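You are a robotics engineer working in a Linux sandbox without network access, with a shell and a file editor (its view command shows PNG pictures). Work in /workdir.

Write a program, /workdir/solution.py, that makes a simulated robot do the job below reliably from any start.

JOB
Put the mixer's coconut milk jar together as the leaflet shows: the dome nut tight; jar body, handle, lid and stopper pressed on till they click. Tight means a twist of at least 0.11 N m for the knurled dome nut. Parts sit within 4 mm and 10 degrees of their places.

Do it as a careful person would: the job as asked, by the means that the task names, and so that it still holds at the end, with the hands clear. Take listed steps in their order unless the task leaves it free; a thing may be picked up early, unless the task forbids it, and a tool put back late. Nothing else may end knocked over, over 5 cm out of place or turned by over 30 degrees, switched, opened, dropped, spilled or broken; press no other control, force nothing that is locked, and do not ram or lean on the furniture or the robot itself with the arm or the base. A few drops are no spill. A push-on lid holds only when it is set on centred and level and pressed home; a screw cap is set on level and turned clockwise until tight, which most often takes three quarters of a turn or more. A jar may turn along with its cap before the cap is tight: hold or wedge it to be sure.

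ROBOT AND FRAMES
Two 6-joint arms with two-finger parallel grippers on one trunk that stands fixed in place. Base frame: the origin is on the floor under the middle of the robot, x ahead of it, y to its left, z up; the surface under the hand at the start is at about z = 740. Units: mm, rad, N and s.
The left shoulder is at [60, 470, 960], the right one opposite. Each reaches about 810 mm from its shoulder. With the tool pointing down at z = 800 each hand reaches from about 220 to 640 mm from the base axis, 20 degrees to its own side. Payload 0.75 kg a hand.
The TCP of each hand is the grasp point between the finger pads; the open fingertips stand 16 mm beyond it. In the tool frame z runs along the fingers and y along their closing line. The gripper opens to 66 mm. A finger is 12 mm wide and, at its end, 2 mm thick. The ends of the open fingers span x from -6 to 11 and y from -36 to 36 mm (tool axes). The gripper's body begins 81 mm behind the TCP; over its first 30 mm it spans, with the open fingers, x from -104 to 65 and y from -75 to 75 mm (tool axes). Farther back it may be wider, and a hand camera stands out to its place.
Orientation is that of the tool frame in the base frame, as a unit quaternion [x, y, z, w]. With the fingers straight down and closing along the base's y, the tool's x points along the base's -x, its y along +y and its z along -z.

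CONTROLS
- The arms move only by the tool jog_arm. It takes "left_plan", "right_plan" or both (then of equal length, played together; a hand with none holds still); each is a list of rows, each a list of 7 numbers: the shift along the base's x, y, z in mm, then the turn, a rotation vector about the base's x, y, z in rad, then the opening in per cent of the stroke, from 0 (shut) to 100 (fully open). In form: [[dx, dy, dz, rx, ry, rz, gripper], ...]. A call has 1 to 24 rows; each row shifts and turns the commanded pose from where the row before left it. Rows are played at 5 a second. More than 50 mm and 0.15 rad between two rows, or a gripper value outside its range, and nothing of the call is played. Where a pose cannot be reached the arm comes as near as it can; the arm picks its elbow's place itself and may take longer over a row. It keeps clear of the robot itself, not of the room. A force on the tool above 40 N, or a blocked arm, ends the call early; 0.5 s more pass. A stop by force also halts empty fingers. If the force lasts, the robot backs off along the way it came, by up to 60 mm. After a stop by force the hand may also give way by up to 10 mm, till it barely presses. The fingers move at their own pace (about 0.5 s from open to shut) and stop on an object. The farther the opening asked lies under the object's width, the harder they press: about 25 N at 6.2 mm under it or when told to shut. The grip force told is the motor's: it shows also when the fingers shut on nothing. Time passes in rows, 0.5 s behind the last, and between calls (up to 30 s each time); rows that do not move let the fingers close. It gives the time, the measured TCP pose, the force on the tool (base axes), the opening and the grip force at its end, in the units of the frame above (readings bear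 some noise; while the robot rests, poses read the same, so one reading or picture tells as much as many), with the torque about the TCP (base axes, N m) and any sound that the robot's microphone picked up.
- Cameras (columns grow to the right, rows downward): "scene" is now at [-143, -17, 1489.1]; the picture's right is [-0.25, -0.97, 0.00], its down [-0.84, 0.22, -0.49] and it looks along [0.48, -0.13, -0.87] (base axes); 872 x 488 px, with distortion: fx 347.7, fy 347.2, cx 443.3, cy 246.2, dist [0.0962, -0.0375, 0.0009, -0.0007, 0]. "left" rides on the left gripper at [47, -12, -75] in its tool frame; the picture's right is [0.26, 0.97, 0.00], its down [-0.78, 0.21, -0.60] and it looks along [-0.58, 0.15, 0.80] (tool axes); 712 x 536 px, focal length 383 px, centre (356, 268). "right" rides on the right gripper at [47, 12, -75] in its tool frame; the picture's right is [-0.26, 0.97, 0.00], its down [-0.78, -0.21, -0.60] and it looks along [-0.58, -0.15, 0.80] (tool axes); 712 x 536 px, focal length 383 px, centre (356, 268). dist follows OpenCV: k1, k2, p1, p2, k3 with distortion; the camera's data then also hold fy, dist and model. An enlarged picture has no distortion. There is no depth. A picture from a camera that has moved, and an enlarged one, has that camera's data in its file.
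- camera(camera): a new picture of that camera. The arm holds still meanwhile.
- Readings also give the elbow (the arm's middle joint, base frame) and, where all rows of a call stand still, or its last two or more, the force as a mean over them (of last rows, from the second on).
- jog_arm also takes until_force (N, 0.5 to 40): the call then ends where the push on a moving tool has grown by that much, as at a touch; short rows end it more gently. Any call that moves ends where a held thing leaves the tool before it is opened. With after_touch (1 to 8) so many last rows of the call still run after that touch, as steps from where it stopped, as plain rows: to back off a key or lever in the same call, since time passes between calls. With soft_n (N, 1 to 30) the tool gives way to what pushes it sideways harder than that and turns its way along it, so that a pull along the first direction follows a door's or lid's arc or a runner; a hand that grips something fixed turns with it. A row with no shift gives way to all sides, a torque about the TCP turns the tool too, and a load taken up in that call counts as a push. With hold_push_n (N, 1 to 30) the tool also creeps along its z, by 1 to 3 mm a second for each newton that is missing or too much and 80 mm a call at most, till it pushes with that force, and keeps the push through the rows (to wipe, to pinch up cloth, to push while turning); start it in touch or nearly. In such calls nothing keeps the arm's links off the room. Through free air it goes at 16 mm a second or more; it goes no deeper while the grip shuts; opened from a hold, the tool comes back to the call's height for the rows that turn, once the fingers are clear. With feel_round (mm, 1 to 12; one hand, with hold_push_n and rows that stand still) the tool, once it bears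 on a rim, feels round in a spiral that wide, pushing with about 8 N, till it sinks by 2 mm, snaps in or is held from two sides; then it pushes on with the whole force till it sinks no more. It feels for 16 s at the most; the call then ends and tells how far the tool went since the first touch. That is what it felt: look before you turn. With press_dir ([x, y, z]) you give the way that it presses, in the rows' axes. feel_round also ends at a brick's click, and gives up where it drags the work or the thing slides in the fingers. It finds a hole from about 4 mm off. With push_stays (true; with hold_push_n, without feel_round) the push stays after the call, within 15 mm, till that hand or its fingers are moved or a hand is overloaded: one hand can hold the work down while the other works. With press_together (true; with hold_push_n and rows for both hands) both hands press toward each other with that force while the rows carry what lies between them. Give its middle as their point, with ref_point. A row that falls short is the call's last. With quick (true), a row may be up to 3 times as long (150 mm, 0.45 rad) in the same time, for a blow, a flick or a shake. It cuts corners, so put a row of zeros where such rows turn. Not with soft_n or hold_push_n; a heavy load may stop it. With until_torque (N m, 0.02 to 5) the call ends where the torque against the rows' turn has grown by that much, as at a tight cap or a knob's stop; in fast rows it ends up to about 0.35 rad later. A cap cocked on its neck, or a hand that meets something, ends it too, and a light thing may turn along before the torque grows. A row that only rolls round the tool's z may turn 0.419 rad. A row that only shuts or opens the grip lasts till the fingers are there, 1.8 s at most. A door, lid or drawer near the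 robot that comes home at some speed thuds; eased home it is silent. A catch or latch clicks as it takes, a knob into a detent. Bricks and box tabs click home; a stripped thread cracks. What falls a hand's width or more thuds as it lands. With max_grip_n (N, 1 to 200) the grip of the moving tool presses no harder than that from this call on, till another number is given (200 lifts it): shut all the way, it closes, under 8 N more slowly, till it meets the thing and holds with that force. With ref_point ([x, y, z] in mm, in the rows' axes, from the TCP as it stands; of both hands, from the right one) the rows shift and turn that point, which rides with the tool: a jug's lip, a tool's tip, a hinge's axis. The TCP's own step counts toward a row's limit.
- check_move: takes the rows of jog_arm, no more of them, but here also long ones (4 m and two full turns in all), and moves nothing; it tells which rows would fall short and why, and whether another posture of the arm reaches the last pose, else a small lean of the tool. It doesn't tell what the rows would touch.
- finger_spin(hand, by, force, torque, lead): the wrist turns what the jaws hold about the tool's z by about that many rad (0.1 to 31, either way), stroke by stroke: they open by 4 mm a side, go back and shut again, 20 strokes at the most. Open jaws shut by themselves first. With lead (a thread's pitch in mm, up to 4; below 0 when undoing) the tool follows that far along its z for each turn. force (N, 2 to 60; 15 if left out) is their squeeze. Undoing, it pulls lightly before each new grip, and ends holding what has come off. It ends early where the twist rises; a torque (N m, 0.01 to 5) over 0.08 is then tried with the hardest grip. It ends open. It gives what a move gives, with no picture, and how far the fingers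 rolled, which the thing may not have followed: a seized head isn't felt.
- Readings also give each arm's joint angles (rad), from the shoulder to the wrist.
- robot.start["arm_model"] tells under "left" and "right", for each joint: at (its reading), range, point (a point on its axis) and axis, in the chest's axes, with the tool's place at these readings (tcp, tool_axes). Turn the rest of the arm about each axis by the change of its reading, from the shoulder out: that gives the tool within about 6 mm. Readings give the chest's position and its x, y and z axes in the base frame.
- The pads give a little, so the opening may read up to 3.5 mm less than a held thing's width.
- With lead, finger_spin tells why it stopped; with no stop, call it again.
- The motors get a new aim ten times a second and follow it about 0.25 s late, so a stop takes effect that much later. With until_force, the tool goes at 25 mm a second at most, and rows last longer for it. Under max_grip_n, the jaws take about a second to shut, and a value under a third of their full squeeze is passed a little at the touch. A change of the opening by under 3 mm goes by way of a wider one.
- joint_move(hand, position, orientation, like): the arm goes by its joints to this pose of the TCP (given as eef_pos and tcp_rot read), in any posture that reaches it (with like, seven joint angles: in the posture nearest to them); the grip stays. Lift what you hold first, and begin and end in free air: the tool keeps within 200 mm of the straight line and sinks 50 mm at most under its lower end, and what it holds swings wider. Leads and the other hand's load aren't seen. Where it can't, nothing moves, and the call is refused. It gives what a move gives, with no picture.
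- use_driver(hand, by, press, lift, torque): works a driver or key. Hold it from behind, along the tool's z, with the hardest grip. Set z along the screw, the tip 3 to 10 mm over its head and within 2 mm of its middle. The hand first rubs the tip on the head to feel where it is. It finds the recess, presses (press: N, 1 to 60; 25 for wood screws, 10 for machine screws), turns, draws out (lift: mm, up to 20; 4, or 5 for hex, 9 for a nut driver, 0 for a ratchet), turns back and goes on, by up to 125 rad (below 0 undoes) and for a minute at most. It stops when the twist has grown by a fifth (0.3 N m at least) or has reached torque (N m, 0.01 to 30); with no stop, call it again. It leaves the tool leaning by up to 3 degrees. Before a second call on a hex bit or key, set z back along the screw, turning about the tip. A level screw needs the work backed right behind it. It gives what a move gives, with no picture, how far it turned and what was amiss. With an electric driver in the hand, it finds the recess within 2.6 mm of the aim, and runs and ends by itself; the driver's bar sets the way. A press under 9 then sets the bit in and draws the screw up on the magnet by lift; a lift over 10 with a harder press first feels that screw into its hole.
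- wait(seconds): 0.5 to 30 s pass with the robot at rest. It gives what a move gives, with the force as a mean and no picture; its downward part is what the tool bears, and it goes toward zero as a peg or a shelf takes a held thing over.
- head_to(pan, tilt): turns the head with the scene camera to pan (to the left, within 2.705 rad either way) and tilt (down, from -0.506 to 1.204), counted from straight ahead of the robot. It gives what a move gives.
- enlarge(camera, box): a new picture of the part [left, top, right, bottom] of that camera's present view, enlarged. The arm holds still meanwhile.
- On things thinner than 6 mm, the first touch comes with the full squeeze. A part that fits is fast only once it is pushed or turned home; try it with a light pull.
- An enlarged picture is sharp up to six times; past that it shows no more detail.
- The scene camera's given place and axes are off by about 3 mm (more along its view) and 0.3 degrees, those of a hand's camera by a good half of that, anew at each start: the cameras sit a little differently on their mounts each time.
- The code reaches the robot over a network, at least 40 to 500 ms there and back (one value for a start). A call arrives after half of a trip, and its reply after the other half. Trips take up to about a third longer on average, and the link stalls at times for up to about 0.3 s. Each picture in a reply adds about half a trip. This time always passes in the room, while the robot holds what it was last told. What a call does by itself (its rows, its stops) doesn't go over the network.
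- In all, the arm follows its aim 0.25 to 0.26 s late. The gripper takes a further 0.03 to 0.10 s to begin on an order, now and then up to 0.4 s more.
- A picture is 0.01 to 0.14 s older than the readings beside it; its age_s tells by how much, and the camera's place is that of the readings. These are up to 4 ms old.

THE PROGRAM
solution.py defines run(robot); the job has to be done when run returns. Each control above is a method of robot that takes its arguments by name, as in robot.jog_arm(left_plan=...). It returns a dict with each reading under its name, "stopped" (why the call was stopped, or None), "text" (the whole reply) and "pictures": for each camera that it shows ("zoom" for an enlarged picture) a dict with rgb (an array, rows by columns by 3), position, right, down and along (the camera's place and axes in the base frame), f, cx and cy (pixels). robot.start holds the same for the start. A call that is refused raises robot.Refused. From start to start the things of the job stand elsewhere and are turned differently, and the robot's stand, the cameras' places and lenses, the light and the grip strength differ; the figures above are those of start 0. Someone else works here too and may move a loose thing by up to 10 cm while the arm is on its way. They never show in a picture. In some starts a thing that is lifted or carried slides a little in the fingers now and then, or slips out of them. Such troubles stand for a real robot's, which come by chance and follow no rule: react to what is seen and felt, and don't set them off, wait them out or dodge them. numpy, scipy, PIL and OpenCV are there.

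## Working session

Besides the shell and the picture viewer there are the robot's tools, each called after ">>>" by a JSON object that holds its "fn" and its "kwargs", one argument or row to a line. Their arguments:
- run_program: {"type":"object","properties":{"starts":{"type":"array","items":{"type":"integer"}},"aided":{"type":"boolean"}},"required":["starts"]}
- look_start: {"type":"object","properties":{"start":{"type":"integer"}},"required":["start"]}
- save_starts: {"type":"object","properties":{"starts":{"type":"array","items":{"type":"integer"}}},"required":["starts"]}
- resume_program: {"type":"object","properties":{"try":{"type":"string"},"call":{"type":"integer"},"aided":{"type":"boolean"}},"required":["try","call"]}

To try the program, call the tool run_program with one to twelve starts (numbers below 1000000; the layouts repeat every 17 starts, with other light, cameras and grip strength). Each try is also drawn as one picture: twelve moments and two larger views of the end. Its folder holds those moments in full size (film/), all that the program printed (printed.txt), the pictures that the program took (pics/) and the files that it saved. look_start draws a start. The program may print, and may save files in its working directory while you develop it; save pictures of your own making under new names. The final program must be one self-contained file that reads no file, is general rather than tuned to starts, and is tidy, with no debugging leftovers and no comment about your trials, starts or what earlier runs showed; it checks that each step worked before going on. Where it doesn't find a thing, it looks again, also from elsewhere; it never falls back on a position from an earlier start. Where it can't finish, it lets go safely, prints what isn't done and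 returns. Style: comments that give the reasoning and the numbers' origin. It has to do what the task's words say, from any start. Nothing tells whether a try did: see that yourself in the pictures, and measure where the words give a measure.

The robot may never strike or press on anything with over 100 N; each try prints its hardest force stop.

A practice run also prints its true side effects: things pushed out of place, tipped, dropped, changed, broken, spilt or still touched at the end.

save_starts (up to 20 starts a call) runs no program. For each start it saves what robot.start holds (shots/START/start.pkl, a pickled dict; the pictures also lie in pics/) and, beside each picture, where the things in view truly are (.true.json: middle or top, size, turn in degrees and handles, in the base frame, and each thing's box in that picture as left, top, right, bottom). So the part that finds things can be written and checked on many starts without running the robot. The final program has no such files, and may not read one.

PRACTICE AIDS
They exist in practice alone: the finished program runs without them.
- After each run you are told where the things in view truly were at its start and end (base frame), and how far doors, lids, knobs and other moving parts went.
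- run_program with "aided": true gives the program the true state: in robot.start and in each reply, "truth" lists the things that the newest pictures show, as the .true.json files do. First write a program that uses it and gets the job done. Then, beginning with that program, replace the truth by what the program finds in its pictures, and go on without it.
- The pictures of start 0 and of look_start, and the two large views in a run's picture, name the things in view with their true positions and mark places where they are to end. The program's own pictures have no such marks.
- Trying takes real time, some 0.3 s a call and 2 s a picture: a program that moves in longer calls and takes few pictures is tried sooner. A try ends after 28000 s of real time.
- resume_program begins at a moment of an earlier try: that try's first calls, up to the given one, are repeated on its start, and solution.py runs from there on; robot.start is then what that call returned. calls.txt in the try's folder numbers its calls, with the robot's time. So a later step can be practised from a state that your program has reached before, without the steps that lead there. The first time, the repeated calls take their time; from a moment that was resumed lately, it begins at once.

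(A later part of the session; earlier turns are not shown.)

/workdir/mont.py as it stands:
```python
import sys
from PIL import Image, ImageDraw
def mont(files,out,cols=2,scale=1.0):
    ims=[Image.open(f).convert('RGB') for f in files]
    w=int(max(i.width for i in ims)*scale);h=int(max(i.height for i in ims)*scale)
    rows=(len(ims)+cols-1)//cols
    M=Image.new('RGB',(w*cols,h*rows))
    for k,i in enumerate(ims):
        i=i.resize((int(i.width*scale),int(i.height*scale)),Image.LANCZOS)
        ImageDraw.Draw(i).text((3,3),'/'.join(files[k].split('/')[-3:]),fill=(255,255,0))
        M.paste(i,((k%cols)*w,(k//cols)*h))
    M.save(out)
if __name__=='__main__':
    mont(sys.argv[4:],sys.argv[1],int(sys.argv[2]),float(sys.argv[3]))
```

```bash
cd /workdir/dev; W=190 ./sec.sh 049_start49 body zzz 2>/dev/null | head -60; cat sec.sh
```

```text
===== body #462 t653
[cp body call 462]
 PLAN handle 2.1s cost 42.1 (r 60 32>35 [380. -12.] AIR) (l 19 25>39 [455. 111.][0.9 0. 0.5]) (l 60 21>35 [380. 12.] AIR) (r 16 55>10 [543. -145.])
 PLAN handle 2.4s cost 25.0 (r 60 32>21 [563. -384.][0.9 0. 0.5]) (r 17 59>0 [467. -95.])
 PLAN handle 2.4s cost 20.8 (r 221 12>1 [563. -384.][0.9 0. 0.5]) (r 17 59>0 [417. -171.])
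 PLAN handle 3.3s cost 20.7 (r 221 12>1 [563. -360.][0.9 0. 0.5]) (r 17 59>0 [493. -221.])
 L109 #465 l 0.7mm 0.2d | foot 1.00/8 0.6mm 0.0d | body 0.68/135 2.0mm 1.0d 
 INSPECT L110 #468 32s body [633. 136. 805.] y76 t0 -> [632. 137. 804.] y76 t0 ['0.66 t0', '0.54 t0', '0.45 t1', '0.17 t5'] r body [625, 134, 804] y76.0 t0
 PLAN body 2.6s cost 30.1 (l 231 21>21 [552. 67.][0. 0. 1.]) (r 281 41>41 [481. -158.])
 L111 #472 l 1.0mm 0.2d | body 0.77/184 5.5mm 0.7d 
 L112 #474 l 0.7mm 0.1d | body 0.80/48 1.3mm 1.4d 
 L113 #477 l 0.3mm 0.1d | body 0.68/52 0.4mm 0.5d 
 L114 #482 l 0.3mm 0.1d | body 0.63/229 2.1mm 1.1d 
 TOOK w4.4 q [0.55 0.85 0.92 0.19 1.09 2.38] inhand [0.4 2.2 -0.9 -0.8 0.3 0.4] [631. 137. 822.] y76 t1 r body [621, 135, 825] y76.0 t1
 L115 #486 l 0.3mm 0.2d | foot 0.94/63 0.9mm 0.1d | body 0.81/238 1.2mm 1.3d 
 L116 #493 l 0.8mm 0.4d | foot 0.91/38 0.9mm 0.6d | body 0.70/142 1.5mm 1.1d 
 INSPECT L117 #496 26s body [561. 74. 804.] y29 t0 -> [560. 74. 805.] y29 t0 ['0.71 t0', '0.23 t8', '0.18 t83', '0.17 t88'] r body [553, 71, 804] y30.0 t0
 PLAN body 5.0s cost 21.5 (r 281 41>41 [481. -157.])
 L118 #500 r 1.3mm 0.4d | body 0.62/247 1.3mm 0.2d 
 L119 #502 r 0.2mm 0.3d | body 0.68/81 1.0mm 0.0d 
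 L120 #505 r 0.3mm 0.2d | body 0.72/69 0.1mm 0.0d 
 L121 #510 r 0.6mm 0.2d | foot 0.93/66 1.4mm 0.4d | body 0.63/188 2.4mm 1.3d 
 TOOK w4.7 q [0.78 0.98 0.77 0.54 0.86 -1.05] inhand [0.2 1.6 -1.6 0.8 0.4 0.9] [558. 72. 824.] y27 t1 r body [552, 71, 824] y29.0 t1
 INSERT q [0.93 0.63 1.06 -0.69 1.35 1.27]
[cp in_body call 512]
 L122 #515 r 1.4mm 0.3d | foot 0.93/39 0.7mm 0.7d | body 0.40/244 1.1mm 0.7d off [-2. 2.4 99.9] rot [0.3 0.7 0.6] r foot [473, -160, 779] y12.0 t0 | r body [474, -168, 931] y-75.0 t1
 TURN body 39
 L123 #518 r 0.8mm 0.2d | foot 0.92/33 0.9mm 0.1d | body 0.40/222 0.4mm 0.2d off [-3.9 2.8 99.4] rot [0.5 0.8 39.5] r foot [473, -160, 779] y12.0 t0 | r body [474, -168, 929] y-75.0 t1
SETBACK #518 the right arm cannot reach that far @ ['fit_part', 'put_on', 'insert', 'aim', 'line', 'joints_for']
RECOVER #518
SURVEY L124 #526 foot [481. -159. 779.] y12 t0; handle [429. -2. 762.] y-146 t48; lid [452. 261. 767.] y-0 t4; stoppe [407. -91. 756.] y-0 t0; small [478. -351. 753.] y-92 t0; large [496. 13
===== body #526 t794
 PLAN handle 3.1s cost 41.5 (r 60 32>35 [380. -12.] AIR) (l 19 25>39 [453. 111.][0.9 0. 0.5]) (l 60 21>35 [380. 12.] AIR) (r 16 55>10 [544. -146.])
 PLAN handle 3.8s cost 25.0 (r 60 32>21 [525. -384.][0.9 0. 0.5]) (r 17 59>0 [468. -96.])
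 PLAN handle 2.8s cost 20.8 (r 221 12>1 [561. -348.][0.9 0. 0.5]) (r 17 59>0 [418. -173.])
 PLAN handle 2.8s cost 20.7 (r 221 12>1 [561. -360.][0.9 0. 0.5]) (r 17 59>0 [495. -222.])
 PLAN body 12.0s cost 14.8 (r 281 24>41 [481. -159.])
SETBACK #526 the right arm cannot reach that far @ ['fit_part', 'put_on', 'fetch', 'joints_for']
RECOVER #526
SURVEY L125 #532 foot [481. -159. 779.] y12 t0; handle [430. -2. 762.] y-146 t48; lid [452. 261. 767.] y-1 t4; stoppe [407. -91. 756.] y-0 t0; small [478. -351. 753.] y-92 t0; large [496. 13
===== body #532 t794
 PLAN handle 2.1s cost 41.5 (r 60 32>35 [380. -12.] AIR) (l 19 25>39 [453. 111.][0.9 0. 0.5]) (l 60 21>35 [380. 12.] AIR) (r 16 55>10 [544. -145.])
 PLAN handle 3.3s cost 25.0 (r 60 32>21 [525. -384.][0.9 0. 0.5]) (r 17 59>0 [468. -96.])
 PLAN handle 2.0s cost 20.8 (r 221 12>1 [561. -348.][0.9 0. 0.5]) (r 17 59>0 [418. -173.])
 PLAN handle 2.1s cost 20.7 (r 221 12>1 [561. -360.][0.9 0. 0.5]) (r 17 59>0 [495. -222.])
 PLAN body 9.0s cost 14.8 (r 281 24>41 [481. -159.])
SETBACK #532 the right arm cannot reach that far @ ['fit_part', 'put_on', 'fetch', 'joints_for']
RECOVER #532
SURVEY L126 #538 foot [481. -159. 779.] y12 t0; handle [429. -2. 762.] y-146 t48; lid [452. 261. 767.] y-1 t4; stoppe [407. -91. 756.] y-0 t0; small [478. -352. 753.] y-92 t0; large [496. 13
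===== body #538 t794
 PLAN handle 1.7s cost 41.5 (r 60 32>35 [380. -12.] AIR) (l 19 25>39 [453. 111.][0.9 0. 0.5]) (l 60 21>35 [380. 12.] AIR) (r 16 55>10 [544. -145.])
 PLAN handle 3.5s cost 25.0 (r 60 32>21 [525. -384.][0.9 0. 0.5]) (r 17 59>0 [468. -96.])
 PLAN handle 3.7s cost 20.8 (r 221 12>1 [561. -348.][0.9 0. 0.5]) (r 17 59>0 [418. -173.])
 PLAN handle 2.3s cost 20.7 (r 221 12>1 [561. -360.][0.9 0. 0.5]) (r 17 59>0 [495. -222.])
 PLAN body 5.6s cost 14.8 (r 281 24>41 [481. -159.])
SETBACK #538 the right arm cannot reach that far @ ['fit_part', 'put_on', 'fetch', 'joints_for']
RECOVER #538
SURVEY L127 #544 foot [481. -159. 779.] y12 t0; handle [429. -2. 762.] y-146 t48; lid [452. 261. 767.] y-1 t4; stoppe [407. -91. 756.] y-0 t0; small [478. -352. 753.] y-92 t0; large [496. 13
===== body #544 t794
 PLAN handle 2.9s cost 41.5 (r 60 32>35 [380. -12.] AIR) (l 19 25>39 [453. 111.][0.9 0. 0.5]) (l 60 21>35 [380. 12.] AIR) (r 16 55>10 [544. -145.])
#!/bin/bash
# sec.sh RUN from to  [grep filter]
awk "/===== $2/{p=1} /===== $3/{p=0} p" /workdir/runs/$1/log.txt | sed 's/TRUE//; s/  */ /g; s/\[ /[/g' | cut -c1-${W:-200}
```

```bash
cd /workdir/dev; sed -n '/===== sleeve/,$p' ../runs/049_start47/log.txt | cut -c1-330 | head -12; grep SURVEY ../runs/049_start47/log.txt | head -1 | cut -c1-700; head -14 ../runs/049_start47/log.txt | cut -c1-200 | tail -12
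```

```text
===== sleeve #299 t492
[cp slee call 299]
  L71 #302 l 1.6mm 2.1d | foot 0.85/26 0.4mm 0.2d | sleeve 0.66/135 12.7mm 4.8d  
 INSPECT L72 #305 10s sleeve [508. 299. 792.] y-180 t170 -> [507. 301. 795.] y-179 t167 ['0.67 t167', '0.43 t172', '0.24 t7', '0.17 t85']  TRUE sleeve [507, 303, 796] y-161.0 t13
SETBACK #305 no hand has a way to bring the sleeve to its place @ ['fit_part', 'put_on', 'fetch', 'plan']
RECOVER #305
SURVEY L73 #312 foot [ 363. -156.  779.] y52 t0; sleeve [509. 300. 795.] y180 t167; body [506.  76. 805.] y97 t0; handle [309.  -4. 791.] y-31 t0; lid [348. 265. 764.] y-3 t13; stoppe [ 518. -200.  756.] y0 t0; small  [ 388. -375.  753.] y-90 t0; large  [418. 129. 788.] y-86 t0; leafle [ 725. -168.  873.] y-87 t0
===== sleeve #312 t524
  L74 #314 l 0.9mm 0.3d | foot 0.85/21 0.2mm 0.2d | sleeve 0.80/154 1.2mm 0.1d  
 INSPECT L75 #317 13s sleeve [508. 301. 795.] y180 t167 -> [508. 301. 795.] y180 t167 ['0.68 t167', '0.46 t12', '0.41 t172', '0.14 t96']  TRUE sleeve [507, 303, 796] y-161.0 t13
SETBACK #317 no hand has a way to bring the sleeve to its place @ ['fit_part', 'put_on', 'fetch', 'plan']
RECOVER #317
SURVEY L1 #12 foot [ 374. -142.  779.] y36 t0; bush [ 290. -299.  764.] y-90 t0; four-a [ 290. -429.  763.] y-90 t0; spacer [ 354. -299.  763.] y-90 t0; two-ar [ 370. -429.  763.] y-90 t0; nut [ 570. -342.  750.] y-0 t0; gasket [ 451. -322.  756.] y0 t0; sleeve [504. 297. 800.] y-179 t172; body [504.  76. 805.] y97 t0; handle [307.  -5. 795.] y-30 t0; lid [345. 263. 767.] y-1 t13; stoppe [ 518. -199.  756.] y0 t0; small  [ 390. -374.  753.] y-90 t0; large  [418. 128. 788.] y-86 t0; leafle [ 724. -168.  872.] y-87 t0
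 INSPECT L3 #17 3s foot [ 374. -142.  779.] y36 t0 -> [ 374. -142.  779.] y36 t0 ['0.73 t0', '0.73 t0', '0.61 t0']  TRUE r foot [374, -139, 779] y-144.0 t0
===== bush #17 t45
[cp bush call 17]
 PLAN bush 3.9s cost 9.2 (r 787 0>0 [ 374. -142.])
  L4 #20 r 3.2mm 0.7d | foot 0.92/70 1.5mm 0.3d | bush 0.64/341 0.7mm 0.2d  
  L5 #22 r 0.4mm 0.1d | foot 0.90/80 0.6mm 0.3d | bush 0.90/80 0.3mm 0.0d  
  L6 #25 r 0.4mm 0.1d | foot 0.89/51 0.5mm 0.4d | bush 0.88/104 0.2mm 0.0d  
  L7 #31 r 0.3mm 0.2d | foot 0.92/38 0.8mm 0.8d | bush 0.66/439 1.2mm 3.4d  
 TOOK w23.6 q [ 0.66  0.18  2.34  0.02  0.57 -0.04] inhand [ 1.1  0.1 -0.6 -3.   0.1 -0. ] [ 291. -296.  789.] y159 t3  TRUE l bush [291, -294, 791] y-90.0 t4
 INSERT q [ 0.85  0.48  1.62 -0.05  1.   -0.02]
[cp in_bush call 32]
  L8 #34 r 1.4mm 0.3d | foot 0.65/259 1.7mm 0.9d | bush 0.60/361 0.2mm 0.6d off [-3.2 -0.5 55.2] rot [ 0.5  0.7 -0. ]  TRUE r foot [374, -139, 779] y-144.0 t0 | l bush [370, -140, 835] y-77.0 t1
```

```bash
cd /workdir/dev; grep "INSPECT.*nut" ../runs/049_start58/log.txt | cut -c1-220; grep -h "INSPECT.* sleeve" ../runs/049*/log.txt | cut -c1-200; rm -f /tmp/m.png; python3 ../mont.py /tmp/m.png 1 1.3 ../runs/049_start47/look075.jpg; ls ../runs/049_start47/pics | sed -n '100,140p' | tr '\n' ' '
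```

```text
 INSPECT L60 #236 5s nut [ 573. -479.  750.] y0 t0 -> [ 525. -490.  766.] y-10 t89 ['0.21 t89', '0.21 t89', '0.18 t91', '0.17 t86']  TRUE me nut [597, -409, 750] y150.0 t180
 INSPECT L66 #261 9s nut [ 509. -467.  759.] y-9 t87 -> [ 520. -504.  750.] y-13 t90 ['0.21 t90', '0.19 t4', '0.17 t91', '0.17 t89']  TRUE me nut [597, -409, 750] y150.0 t180
 INSPECT L69 #273 10s nut [ 598. -412.  750.] y-0 t0 -> [ 594. -412.  750.] y-180 t180 ['0.52 t176', '0.39 t1', '0.39 t1', '0.39 t1']  TRUE me nut [597, -409, 750] y150.0 t180
 INSPECT L76 #299 9s nut [ 428. -277.  764.] y-90 t90 -> [ 426. -278.  764.] y-90 t90 ['0.38 t90', '0.33 t85', '0.32 t93', '0.30 t89']  TRUE me nut [430, -275, 764] y3.0 t86
 INSPECT L84 #326 20s nut [414. -71. 750.] y-60 t0 -> [421. -75. 750.] y-0 t0 ['0.40 t1', '0.39 t1', '0.40 t1', '0.33 t174']  TRUE me nut [423, -72, 750] y54.0 t0
 INSPECT L92 #355 11s nut [ 518. -166.  750.] y120 t0 -> [ 519. -169.  750.] y-0 t0 ['0.39 t3', '0.39 t3', '0.34 t174', '0.34 t174']  TRUE me nut [521, -165, 750] y45.0 t0
 INSPECT L72 #305 10s sleeve [508. 299. 792.] y-180 t170 -> [507. 301. 795.] y-179 t167 ['0.67 t167', '0.43 t172', '0.24 t7', '0.17 t85']  TRUE sleeve [507, 303, 796] y-161.0 t13
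 INSPECT L75 #317 13s sleeve [508. 301. 795.] y180 t167 -> [508. 301. 795.] y180 t167 ['0.68 t167', '0.46 t12', '0.41 t172', '0.14 t96']  TRUE sleeve [507, 303, 796] y-161.0 t13
 INSPECT L78 #329 34s sleeve [508. 301. 795.] y180 t167 -> [508. 301. 795.] y180 t167 ['0.70 t167', '0.49 t12', '0.44 t172', '0.17 t92']  TRUE sleeve [507, 303, 796] y-161.0 t13
 INSPECT L81 #341 35s sleeve [508. 301. 795.] y-180 t167 -> [508. 301. 795.] y180 t167 ['0.68 t167', '0.47 t12', '0.42 t172', '0.17 t97']  TRUE sleeve [507, 303, 796] y-161.0 t13
 INSPECT L84 #353 9s sleeve [508. 301. 795.] y-179 t167 -> [508. 301. 795.] y-179 t167 ['0.69 t167', '0.48 t12', '0.43 t172', '0.17 t87']  TRUE sleeve [507, 303, 796] y-161.0 t13
 INSPECT L87 #365 28s sleeve [508. 301. 795.] y-179 t167 -> [508. 301. 795.] y-179 t167 ['0.69 t167', '0.46 t12', '0.42 t172', '0.16 t99']  TRUE sleeve [507, 303, 796] y-161.0 t13
 INSPECT L89 #379 32s sleeve [643. 304. 804.] y0 t3 -> [641. 306. 795.] y-0 t10 ['0.62 t10', '0.45 t171', '0.29 t9', '0.14 t95']  TRUE sleeve [635, 301, 795] y-180.0 t10
 INSPECT L96 #409 21s sleeve [ 363. -147.  789.] y150 t0 -> [ 363. -147.  789.] y150 t0 ['0.66 t0', '0.16 t82', '0.12 t88', '0.12 t99']  TRUE sleeve [356, -149, 789] y84.0 t0
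 INSPECT L12 #49 27s sleeve [491. 213. 801.] y-0 t0 -> [490. 214. 801.] y-0 t0 ['0.70 t0', '0.70 t0', '0.65 t180', '0.16 t91']  TRUE sleeve [490, 217, 801] y-160.0 t0
 INSPECT L20 #85 11s sleeve [538. 301. 777.] y-90 t90 -> [538. 300. 777.] y-89 t90 ['0.62 t90', '0.62 t90', '0.59 t90', '0.59 t90']  TRUE sleeve [538, 304, 777] y-180.0 t90
 INSPECT L27 #112 16s sleeve [400.  70. 801.] y30 t0 -> [400.  70. 801.] y30 t0 ['0.74 t1', '0.74 t1', '0.17 t93', '0.17 t92']  TRUE sleeve [401, 74, 801] y-25.0 t0
 INSPECT L88 #377 10s sleeve [536. 171. 797.] y-1 t10 -> [534. 171. 797.] y-1 t13 ['0.67 t13', '0.34 t171', '0.16 t98', '0.14 t94']  TRUE sleeve [529, 167, 796] y-14.0 t13
 INSPECT L95 #404 20s sleeve [301.  60. 801.] y120 t0 -> [302.  60. 801.] y120 t0 ['0.78 t0', '0.78 t0', '0.21 t86', '0.21 t86']  TRUE sleeve [295, 58, 801] y-110.0 t0
 INSPECT L126 #520 35s sleeve [526. 287. 796.] y-1 t10 -> [526. 287. 795.] y-1 t11 ['0.65 t11', '0.16 t91', '0.15 t97', '0.14 t85']  TRUE sleeve [529, 289, 795] y100.0 t11
 INSPECT L133 #551 32s sleeve [328. -73. 789.] y60 t0 -> [328. -73. 789.] y60 t0 ['0.71 t0', '0.19 t81', '0.19 t88', '0.18 t92']  TRUE sleeve [330, -70, 789] y-80.0 t0
 INSPECT L95 #395 22s sleeve [599. 279. 801.] y-1 t13 -> [598. 279. 800.] y-1 t13 ['0.70 t13', '0.34 t10', '0.18 t92', '0.16 t90']  TRUE sleeve [590, 282, 796] y-92.0 t14
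 INSPECT L103 #443 30s sleeve [528. 272. 803.] y-1 t2 -> [527. 272. 802.] y-1 t2 ['0.67 t2', '0.67 t2', '0.62 t178', '0.14 t92']  TRUE sleeve [522, 272, 801] y-27.0 t0
 INSPECT L96 #403 34s sleeve [600. 200. 795.] y180 t169 -> [600. 200. 795.] y180 t168 ['0.49 t168', '0.48 t11', '0.49 t168', '0.17 t8']  TRUE sleeve [601, 201, 795] y44.0 t12
 INSPECT L103 #435 18s sleeve [456. 326. 777.] y-91 t90 -> [455. 328. 777.] y-90 t90 ['0.59 t90', '0.59 t90', '0.25 t84', '0.16 t92']  TRUE sleeve [459, 325, 777] y0.0 t90
 INSPECT L110 #471 57s sleeve [443. -34. 801.] y149 t0 -> [443. -34. 801.] y149 t0 ['0.75 t0', '0.75 t1', '0.72 t179', '0.19 t93']  TRUE sleeve [444, -32, 801] y-44.0 t180
 INSPECT L101 #428 27s sleeve [482. 330. 802.] y-0 t3 -> NONE ['0.21 t87', '0.21 t87', '0.17 t89', '0.17 t84']  TRUE sleeve [490, 403, 789] y-63.0 t0
 INSPECT L104 #440 26s sleeve [487. 399. 789.] y0 t0 -> [487. 399. 789.] y0 t0 ['0.62 t0', '0.18 t73', '0.16 t89', '0.15 t90']  TRUE sleeve [490, 403, 789] y-63.0 t0
102_zoom.png 105_right.json 105_right.png 106_zoom.json 106_zoom.png 108_right.json 108_right.png 111_right.json 111_right.png 117_right.json 117_right.png 118_zoom.json 118_zoom.png 121_right.json 121_right.png 122_zoom.json 122_zoom.png 124_right.json 124_right.png 125_zoom.json 125_zoom.png 127_right.json 127_right.png 128_zoom.json 128_zoom.png 131_right.json 131_right.png 132_zoom.json 132_zoom.png 138_right.json 138_right.png 139_zoom.json 139_zoom.png 140_zoom.json 140_zoom.png 144_right.json 144_right.png 145_zoom.json 145_zoom.png 147_right.json 147_right.png 
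```

View /tmp/m.png

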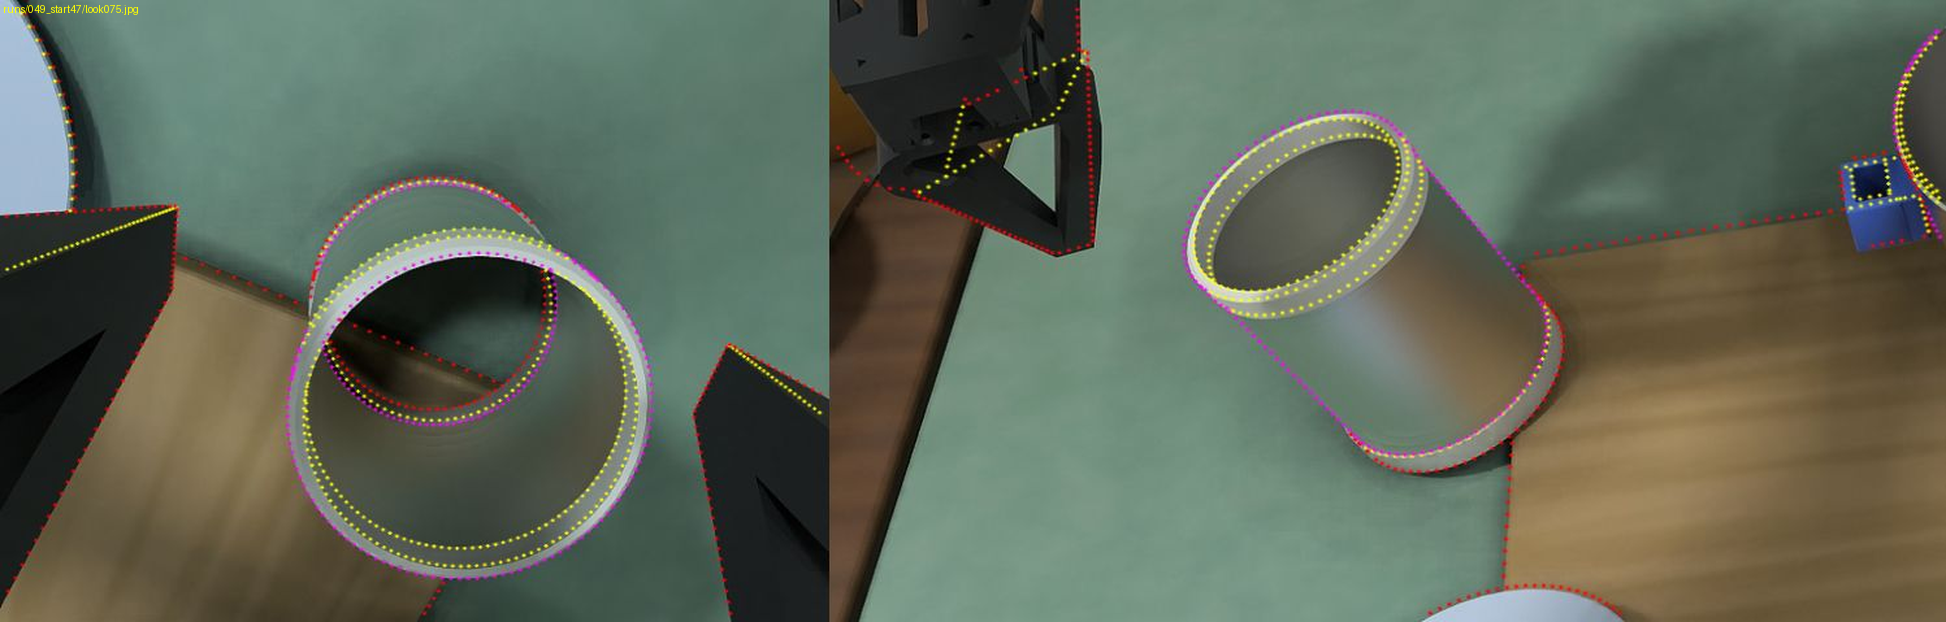

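```bash
cd /workdir/runs; ls 049_start61/pics | grep -E "^(40[0-5]|43[3-6]|4(69|70|71|72))_.*png"; rm -f /tmp/m.png; python3 ../mont.py /tmp/m.png 2 1.0 $(ls 049_start61/pics/*_zoom.png | grep -E "/(40[0-5]|43[3-7]|4(69|70|71|72|73))_")
```

```text
401_right.png
402_right.png
403_zoom.png
404_zoom.png
434_right.png
435_zoom.png
436_zoom.png
```

View /tmp/m.png

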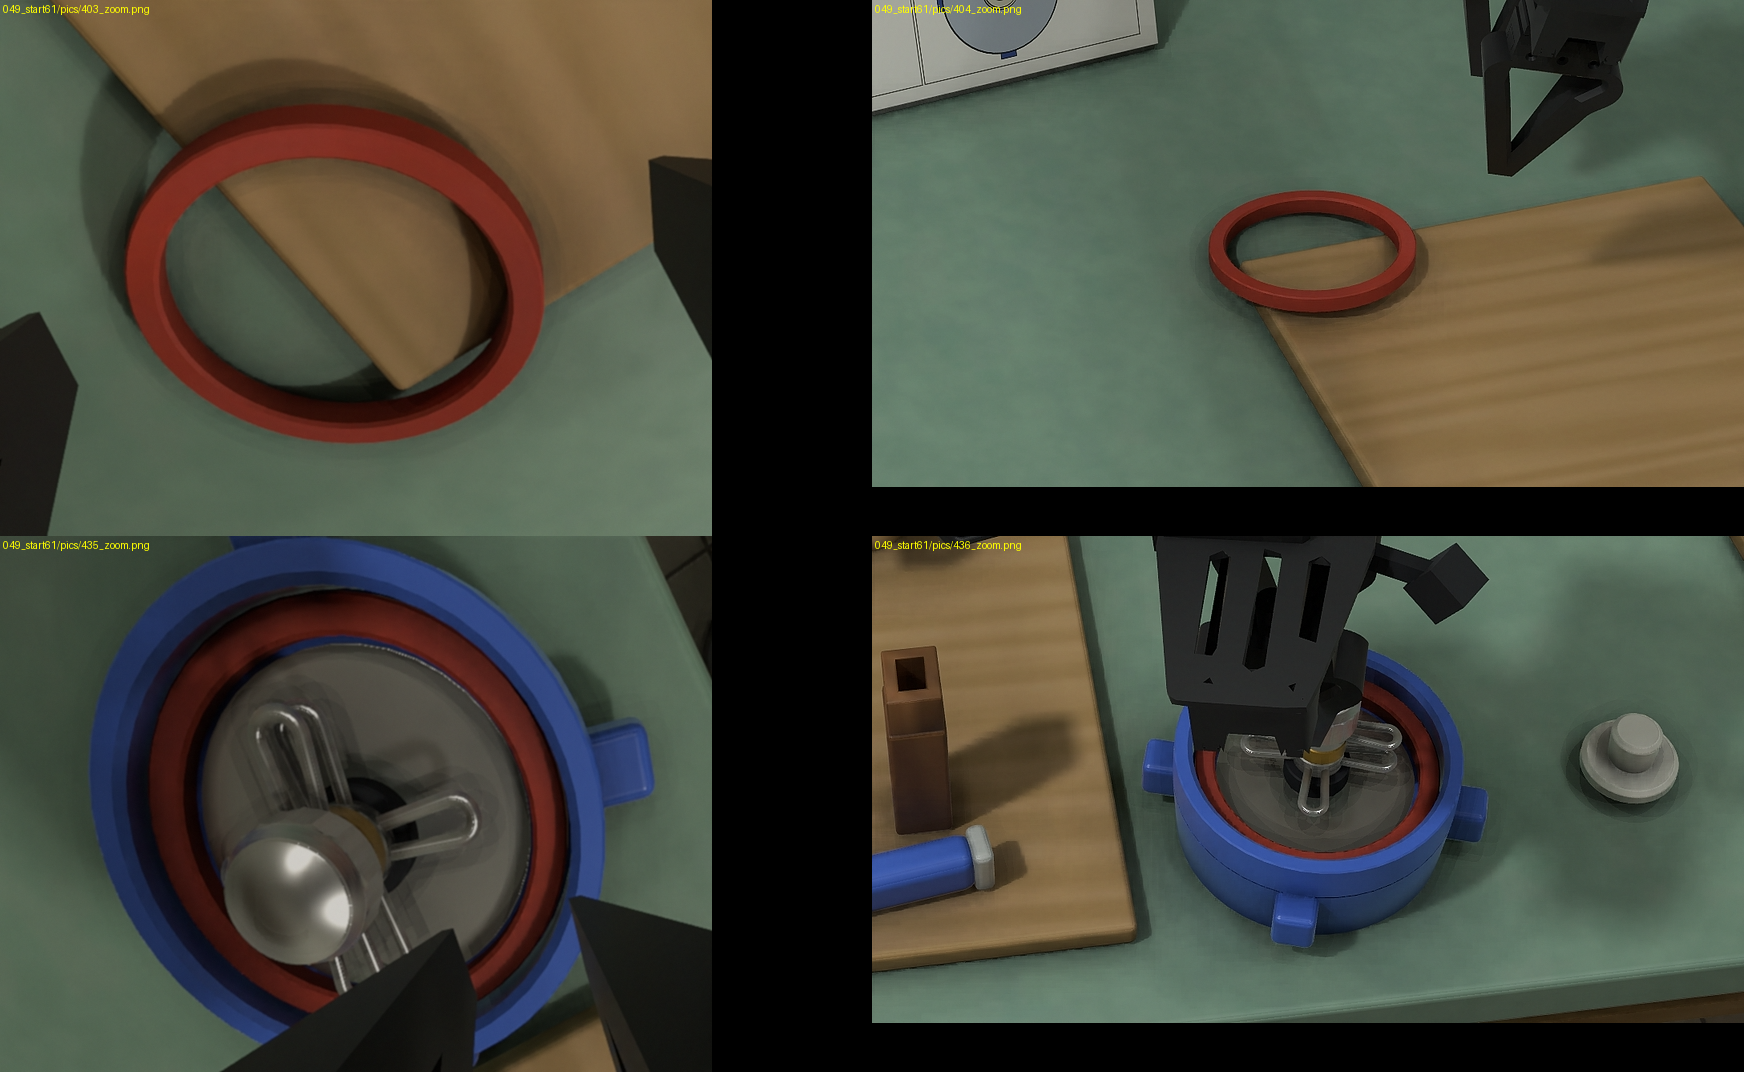

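```bash
cd /workdir/dev; wc -l s*.py; cat s80_job.py
```

```text
   113 s10_geom.py
   164 s20_solids.py
    82 s30_kin.py
   264 s40_vision.py
   103 s42_parts.py
   272 s45_scene.py
   178 s50_arm.py
    87 s55_link.py
   381 s60_plan.py
   307 s70_work.py
   348 s80_job.py
    62 sfit.py
     2 sub.py
     5 sv.py
  2368 total


# ---------------------------------------------------------------------------
# The job, in the leaflet's order.
# ---------------------------------------------------------------------------
class Step:
    """One part to be fitted: its point tip goes to the point at on the part it sits on.

    catches are the heights over that seat where it may catch on something, each
    with the play it has there; it is let go at the height stop. It fits in so
    many ways round (0: in any). touch is where the fingertips press it home or
    turn it, and how far apart they stand to begin with.
    """

    def __init__(self, name, on, at, catches, ways=0, stop=-1.5, touch=None, tip=(0, 0, 0)):
        self.name, self.on, self.catches, self.ways, self.stop, self.touch = name, on, catches, ways, stop, touch
        self.at, self.tip = np.array(at, float), np.array(tip, float)


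def on_spindle(name, height, ways=0):
    """The spindle's stud ends 78 mm over the foot's base and its square shank at 66.3 mm; a square hole takes it 3 mm lower."""
    return Step(name, "foot", (0, 0, height), [(78 - height, 1.4), ((63.3 if ways else 66.3) - height, 1.0)], ways)


STEPS = (
    on_spindle("bush", 33.5), on_spindle("four-armed beater", 42.6, 4), on_spindle("spacer", 50.8), on_spindle("two-armed beater", 59, 4),
    # The nut's thread takes 6 mm over its seat.
    Step("nut", "foot", (0, 0, 67), [(11, 1.0)], stop=3.5, touch=((0, 0, 6), 39)),
    # No finger fits between the gasket and the foot's wall, 16 mm high: it is let go just inside the wall and sinks home.
    Step("gasket", "foot", (0, 0, 30), [(17.5, 1.2)], stop=13),
    Step("sleeve", "foot", (0, 0, 30.8), [(34, 3.0), (7.2, 1.4)]),
    Step("body", "foot", (0, 0, 38), [(91, 3.0), (8, 1.4)], ways=4, stop=0.5),
    Step("handle", "body", (70.4, 0, 67.8), [(17.9, 0.6)], ways=1, stop=2, touch=((7, 0, 86), 0), tip=(6, 0, 54.5)),
    Step("lid", "body", (0, 0, 96.3), [(8.7, 1.4)], stop=1, touch=((0, 0, 30), 31)),
    Step("stopper", "lid", (0, 0, 19.6), [(10.4, 1.0)], stop=1, touch=((0, 0, 32), 0)),
)
NUT, BODY, HANDLE, STOPPER, CLICKING = STEPS[4], STEPS[7], STEPS[8], STEPS[10], STEPS[7:]
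# A part is in its seat within so many mm, and near enough to be pressed or turned home within so many.
SEATED, NEARLY = 3.5, 7.0
# The job asks for 0.11 N m; the rest covers the reading's noise.
TIGHT = 0.14
# Where to aim next, in units of the play, when a part catches.
PECKS = ((0, 0), (0, 0), (1, 0), (-1, 0), (0, 1), (0, -1), (1.4, 1.4), (-1.4, -1.4), (1.4, -1.4), (-1.4, 1.4))


class Job(Handler):
    def __init__(self, robot):
        super().__init__(robot)
        self.foot, self.site, self.done = self.scene["foot"], np.zeros(3), []
        # For each step that has got so far, the seat that its part was brought to, in the foot's frame.
        self.brought = {}
        # How many catches had been heard when the present step began.
        self.heard_before = 0
        # How many strokes the nut has been given.
        self.strokes = 0

    def seat(self, step, yaw=None):
        """A part's pose when fitted, turned by yaw from the part it sits on; by default as near as may be to its present turn."""
        base = self.scene[step.on].world()
        if yaw is None:
            yaw = yaw_of(self.scene[step.name].world()) - yaw_of(base)
            yaw -= wrap(yaw, 2 * np.pi / step.ways) if step.ways else 0
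        R = rot(EZ * (yaw_of(base) + yaw))
        return pose(apply(base, step.at) - R @ step.tip, R)

    def goals(self, step):
        """The poses in which a hand may let go of a part."""
        ways = step.ways or 24
        return [shifted(self.seat(step, 2 * np.pi * k / ways), EZ * (step.stop + 1.5)) for k in range(ways)]

    def offset(self, step):
        """Where a part's tip is, from its seat."""
        return apply(self.scene[step.name].world(), step.tip) - apply(self.scene[step.on].world(), step.at)

    def site_foot(self):
        """The nut needs an upright hand over the foot, and the other hand has to reach it, too. Move it if it stands ill."""
        scene, foot = self.scene, self.foot
        if foot.pose is None:
            self.inspect(foot)
        group, here = scene.group(foot), foot.world()
        if norm(here[:3, 3] - self.site) < 20 and not self.holding():
            return
        sites, spare = free_sites(scene, 66, 60, group)
        sites = np.vstack([sites, here[:3, 3]])
        spare = np.r_[spare, np.linalg.norm(Room(scene, group).points[:, :2] - here[:2, 3], axis=1).min() - 66]
        right, left = (np.linalg.norm((sites - shoulder(side))[:, :2], axis=1) for side in (1, -1))
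        # An upright hand works well up to 540 mm from its shoulder, and a leaning one up to 680 mm.
        costs = left + 2 * np.maximum(left - 680, 0) + 5 * np.maximum(right - 540, 0) + 2 * np.maximum(25 - spare, 0)
        # Handle and stopper are taken when the jar stands tall: its radius and half a hand's width come to 140 mm.
        for name, room, weight in (("leaflet", 150, 5), ("handle", 140, 2), ("stopper", 120, 1)):
            if scene[name].pose is not None:
                costs += weight * np.maximum(room - cKDTree(scene[name].cloud()[:, :2]).query(sites[:, :2])[0], 0)
        costs[-1] += 1000 * (self.holding() or here[2, 2] < np.cos(2 * DEG) or here[0, 3] < scene.edge + 66) - 45
        if costs.argmin() < len(sites) - 1:
            site = sites[costs.argmin()]
            self.set_down(self.fetch(foot, lambda: [pose(site, R) for R in turns(EZ, np.arange(24) * 15 * DEG)], fitting=False))
        self.inspect(foot)
        self.site = foot.pose[:3, 3]

    def body_turn_costs(self):
        """The body may sit four ways round: what each would cost when the handle is to go on."""
        body, handle = self.scene["body"], self.scene["handle"]
        saved, costs = (body.pose, body.rides_with), []
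        for seat in self.goals(BODY):
            body.pose, body.rides_with = seat, None
            # Behind the body's wall the socket is hidden from the head.
            costs.append(12 * max(seat[:2, 0] @ unit((seat[:3, 3] - HEAD)[:2]) - 0.3, 0))
            try:
                costs[-1] += Planner(self.scene, self.arms, handle).plan(self.goals(HANDLE))[1]
            except Setback:
                costs[-1] += 60
        body.pose, body.rides_with = saved
        return np.array(costs) - min(costs)

    def watch(self, arm, step):
        """Look at the held part and where it is to go; tells its height over its seat."""
        shares = self.check_hold(arm)
        if step in (BODY, HANDLE) and self.scene.find_turn(self.scene["body"], self.pictures[::2], self.hands()):
            shares = self.check_hold(arm)
        self.expect(shares, self.scene[step.on])
        return self.offset(step)[2]

    def insert(self, arm, step):
        """Lower the held part past each place where it may catch. If it does, lift it and aim again."""
        part = self.scene[step.name]

        def tool_at(height, aside=(0, 0)):
            # A beater that catches may also be turned amiss.
            turn = 8 * DEG * (aside[0] + aside[1]) * ("beater" in step.name)
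            return self.tool_for(arm, moved(self.seat(step), np.array([*aside, height, 0, 0, turn])))

        height = self.watch(arm, step)
        for catch, play in step.catches:
            for number, peck in enumerate(PECKS):
                if number or height > catch + 9:
                    arm.line(tool_at(catch + 6), pace=12)
                    height = self.watch(arm, step)
                for _ in range(2):
                    tip, goal = apply(inv(arm.tool) @ part.world(), step.tip), tool_at(height, play * np.array(peck))
                    if norm((apply(goal, tip) - apply(arm.tool, tip))[:2]) < 0.5 * play:
                        break
                    self.aim(arm, goal, tip, 0.4 * play)
                    height = self.watch(arm, step)
                arm.line(tool_at(max(catch - 7, step.stop), play * np.array(peck)), pace=3, free=False)
                height = self.watch(arm, step)
                if height < catch - 2.5:
                    break
            else:
                raise Setback("the %s catches on its way down" % step.name)
        if height > step.stop + 1.5:
            arm.line(tool_at(step.stop), pace=5, free=False)

    def press_home(self, arm, heard):
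        """Bear down harder and harder till more than so many catches have been heard to take, or to give. They take at 4 to 15 N."""
        # The body's rim and the handle lie outside the base they stand on, and a push straight
        # down would tip them. It leans towards the jar's axis by 1 in 5; at 1 in 4 the jar slides.
        inward = (self.foot.world()[:3, 3] - apply(arm.tool, PAD)) * [1, 1, 0]
        way, force = inward / max(5 * norm(inward), 250) - EZ, 0
        while force < 24 and len(self.link.catches) == heard:
            force += 4
            arm.press(way, force - 4, force)
        arm.press(way, force, 1)

    def hover(self, step):
        """Bring a hand's fingertips level over the spot where they work on a part; gives the arm, and its pose for each height over that."""
        part, (spot, opening) = self.scene[step.name], step.touch
        arm, q = upright_over(self.scene, self.arms, apply(part.world(), spot) + EZ * 25, opening)
        arm.opening, R = opening, forward(arm.side, q)[:3, :3]

        def above(height):
            return pose(apply(part.world(), spot) + EZ * height - R @ PAD, R)

        self.travel(arm, raised(arm.side, q, 30))
        self.expect(self.look(arm, close=part, head=True), part)
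        arm.line(above(18 if step is NUT else 12))
        return arm, above

    def push_home(self, step):
        """Press a part home with the fingertips alone, since a grip can pry it loose again; gives the arm that did it."""
        arm, above = self.hover(step)
        self.expect(self.look(arm), self.scene[step.name])
        self.aim(arm, above(12), PAD, 1.0)
        heard = len(self.link.catches)
        arm.line(above(0), pace=4, free=False)
        self.press_home(arm, heard)
        self.back_off(arm)
        return arm

    def tighten(self, arm):
        """Run the nut down, nearly a turn with each grip, till the twist has risen."""
        foot, (spot, opening), idle = self.foot, NUT.touch, []
        pad = np.array([0.5, 0, PAD[2]])
        for _ in range(12):
            if arm.hold is None:
                # With open fingers the twist that is read is the wrist's own friction.
                idle.append(arm.roll(-2.9 * arm.side, -2.7 * arm.side))
                self.expect(self.look(arm, seek=foot), foot)
                R = turn_between(arm.tool[:3, 2], -EZ) @ arm.tool[:3, :3]
                self.aim(arm, pose(apply(foot.world(), NUT.at + spot) - R @ pad, R), pad, 1.0)
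                arm.grip(0)
            else:
                self.attach(NUT, 5)
                arm.hold, self.scene["nut"].spread = None, spread((0.3, 0.3, 1), 0.5)
            # The first 4 strokes cannot reach the seat. After them, bearing down keeps the foot from turning along too soon.
            self.strokes += 1
            before = apply(arm.tool, pad)
            twist = arm.roll(2.8 * arm.side, force=3 if self.strokes <= 4 else np.clip(2 * self.strokes - 4, 10, 18))
            foot.pose = shifted(foot.pose, (apply(arm.tool, pad) - before) * [1, 1, 0])
            arm.follow([arm.q], free=False)
            arm.grip(opening)
            if self.strokes > 4 and idle and twist - np.median(idle) > TIGHT:
                self.back_off(arm)
                # Once the nut is tight, the foot turns along.
                self.look(arm, close=foot, seek=foot, head=True)
                self.scene.find_turn(foot, self.pictures, self.hands())
                return
            # Fingers that have slid down the nut would sweep the beater round on their way back.
            sunk = apply(foot.world(), NUT.at + spot)[2] - apply(arm.tool, pad)[2]
            if sunk > 2:
                arm.line(shifted(arm.tool, EZ * (sunk + 3)), pace=5, free=False)
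        raise Setback("the nut does not come tight")

    def attach(self, step, height=0.0):
        """Take a part to be so high over the seat that it was brought to."""
        part = self.scene[step.name]
        part.pose, part.rides_with, part.spread = shifted(self.brought[step], EZ * height), self.foot, spread(0.7, 1)

    def misfit(self, arm, step):
        """Look for a part in its seat, and where it may have caught over it. Tells how many mm it is off; inf if it is not on the jar."""
        part = self.scene[step.name]
        before = None if part.pose is None else part.world()
        self.attach(step)
        part.spread = spread((1.5, 1.5, 4), 4)
        share = self.look(arm, close=part, head=True).get(part, (0, 0))[0]
        if share < part.least_share + 0.2:
            starts = [shifted(self.brought[step], EZ * height) @ pose(R=rot(EZ * turn * DEG))
                      for height in [5] + [catch for catch, _ in step.catches] for turn in ((0, -20, 20) if step.ways == 4 else (0,))]
            if self.reconsider(part, starts, self.pictures[::2]):
                share = self.look(arm, close=part, head=True).get(part, (0, 0))[0]
        if share < 0.7 * part.least_share:
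            part.pose, part.rides_with = before, None
            return np.inf
        part.spread = spread(0.7, 1)
        # The tilt is counted so that 7 degrees weigh as much as 3.5 mm.
        return max(norm(self.offset(step)), 0.5 * angle_between(part.world()[:3, 2], EZ) / DEG)

    def clicked(self, step):
        catches = self.link.catches
        return step in CLICKING and (sum(catches) > 0 if step is BODY else 1 in catches[self.heard_before:])

    def put_on(self, step, seen):
        """Fetch a part and lower it into its seat; gives the arm that did it."""
        part = self.scene[step.name]
        if seen:
            part.ride_with(None)
        costs = self.body_turn_costs() if step is BODY else 0.0
        arm = self.fetch(part, lambda: self.goals(step), costs, seen=seen).arm
        self.brought[step] = inv(self.foot.world()) @ self.seat(step)
        self.insert(arm, step)
        self.brought[step] = inv(self.foot.world()) @ self.seat(step)
        if step is BODY and not self.clicked(step):
            self.press_home(arm, len(self.link.catches))
        if step is NUT:
            self.strokes = 0
        else:
            self.let_go(arm)
        return arm

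    def fit_part(self, step):
        # An earlier try may have left the part on the jar.
        left_on, misfit = step in self.brought and not self.holding(), np.inf
        if left_on or self.foot.pose is None:
            arm = self.inspect(self.foot)
            misfit = self.misfit(arm, step) if left_on else np.inf
        # What has clicked must stay, and so must the nut on its thread: to take it again would lift the whole jar.
        if self.clicked(step) and left_on:
            self.attach(step)
        elif misfit > (NEARLY if step.touch else SEATED) or step is BODY:
            arm = self.put_on(step, np.isfinite(misfit))
        elif step is NUT:
            arm, _ = self.hover(step)
        if step is NUT:
            self.tighten(arm)
        elif step.touch:
            if not self.clicked(step) and self.misfit(arm, step) > NEARLY:
                raise Setback("the %s is not in its seat" % step.name)
            self.attach(step, 0 if self.clicked(step) else 2)
            # A catch lower down that has come loose is pressed home again along with this one.
            for _ in range(3):
                if sum(self.link.catches) <= CLICKING.index(step):
                    arm = self.push_home(step)
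        if self.misfit(arm, step) > SEATED:
            if not self.clicked(step):
                raise Setback("the %s is not in its seat" % step.name)
            self.attach(step)
        if step in CLICKING and not self.clicked(step):
            raise Setback("the %s does not click home" % step.name)

    def attempt(self, action, *arguments):
        """Carry out an action; after a setback, see anew what lies where and try again, up to five times."""
        for number in range(6):
            try:
                if number:
                    self.recover()
                return action(*arguments)
            except (Setback, np.linalg.LinAlgError) as setback:
                print(setback)
        raise Setback("too many setbacks")

    def work(self):
        self.attempt(self.survey)
        for step in STEPS:
            # Till the gasket is in, the foot can be taken by its wall.
            if len(self.done) <= 5:
                self.attempt(self.site_foot)
            self.heard_before = len(self.link.catches)
            self.attempt(self.fit_part, step)
            self.done.append(step)
        # A push on the stopper reaches every catch but the handle's.
        for step in (STOPPER, HANDLE):
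            if sum(self.link.catches) < len(CLICKING):
                self.attempt(self.push_home, step)

    def withdraw(self):
        """Set down whatever a hand still holds, and take both hands away."""
        for arm in self.arms:
            if arm.hold is not None:
                part = arm.hold.part
                goals = np.concatenate(Planner(self.scene, self.arms, part).rests())
                self.set_down(self.fetch(part, lambda: goals, fitting=False))
        for arm in self.arms:
            self.park(arm)


def run(robot):
    job = Job(robot)
    for stage in (job.work, lambda: job.attempt(job.withdraw)):
        try:
            stage()
        except Setback as setback:
            print("Giving up:", setback)
    missing = [step.name for step in STEPS if step not in job.done]
    if missing:
        print("Not done: these parts are not fitted:", ", ".join(missing))
    elif sum(job.link.catches) < len(CLICKING):
        print("Not done: a catch has come loose and does not take again.")
    else:
        print("The jar is put together.")
```

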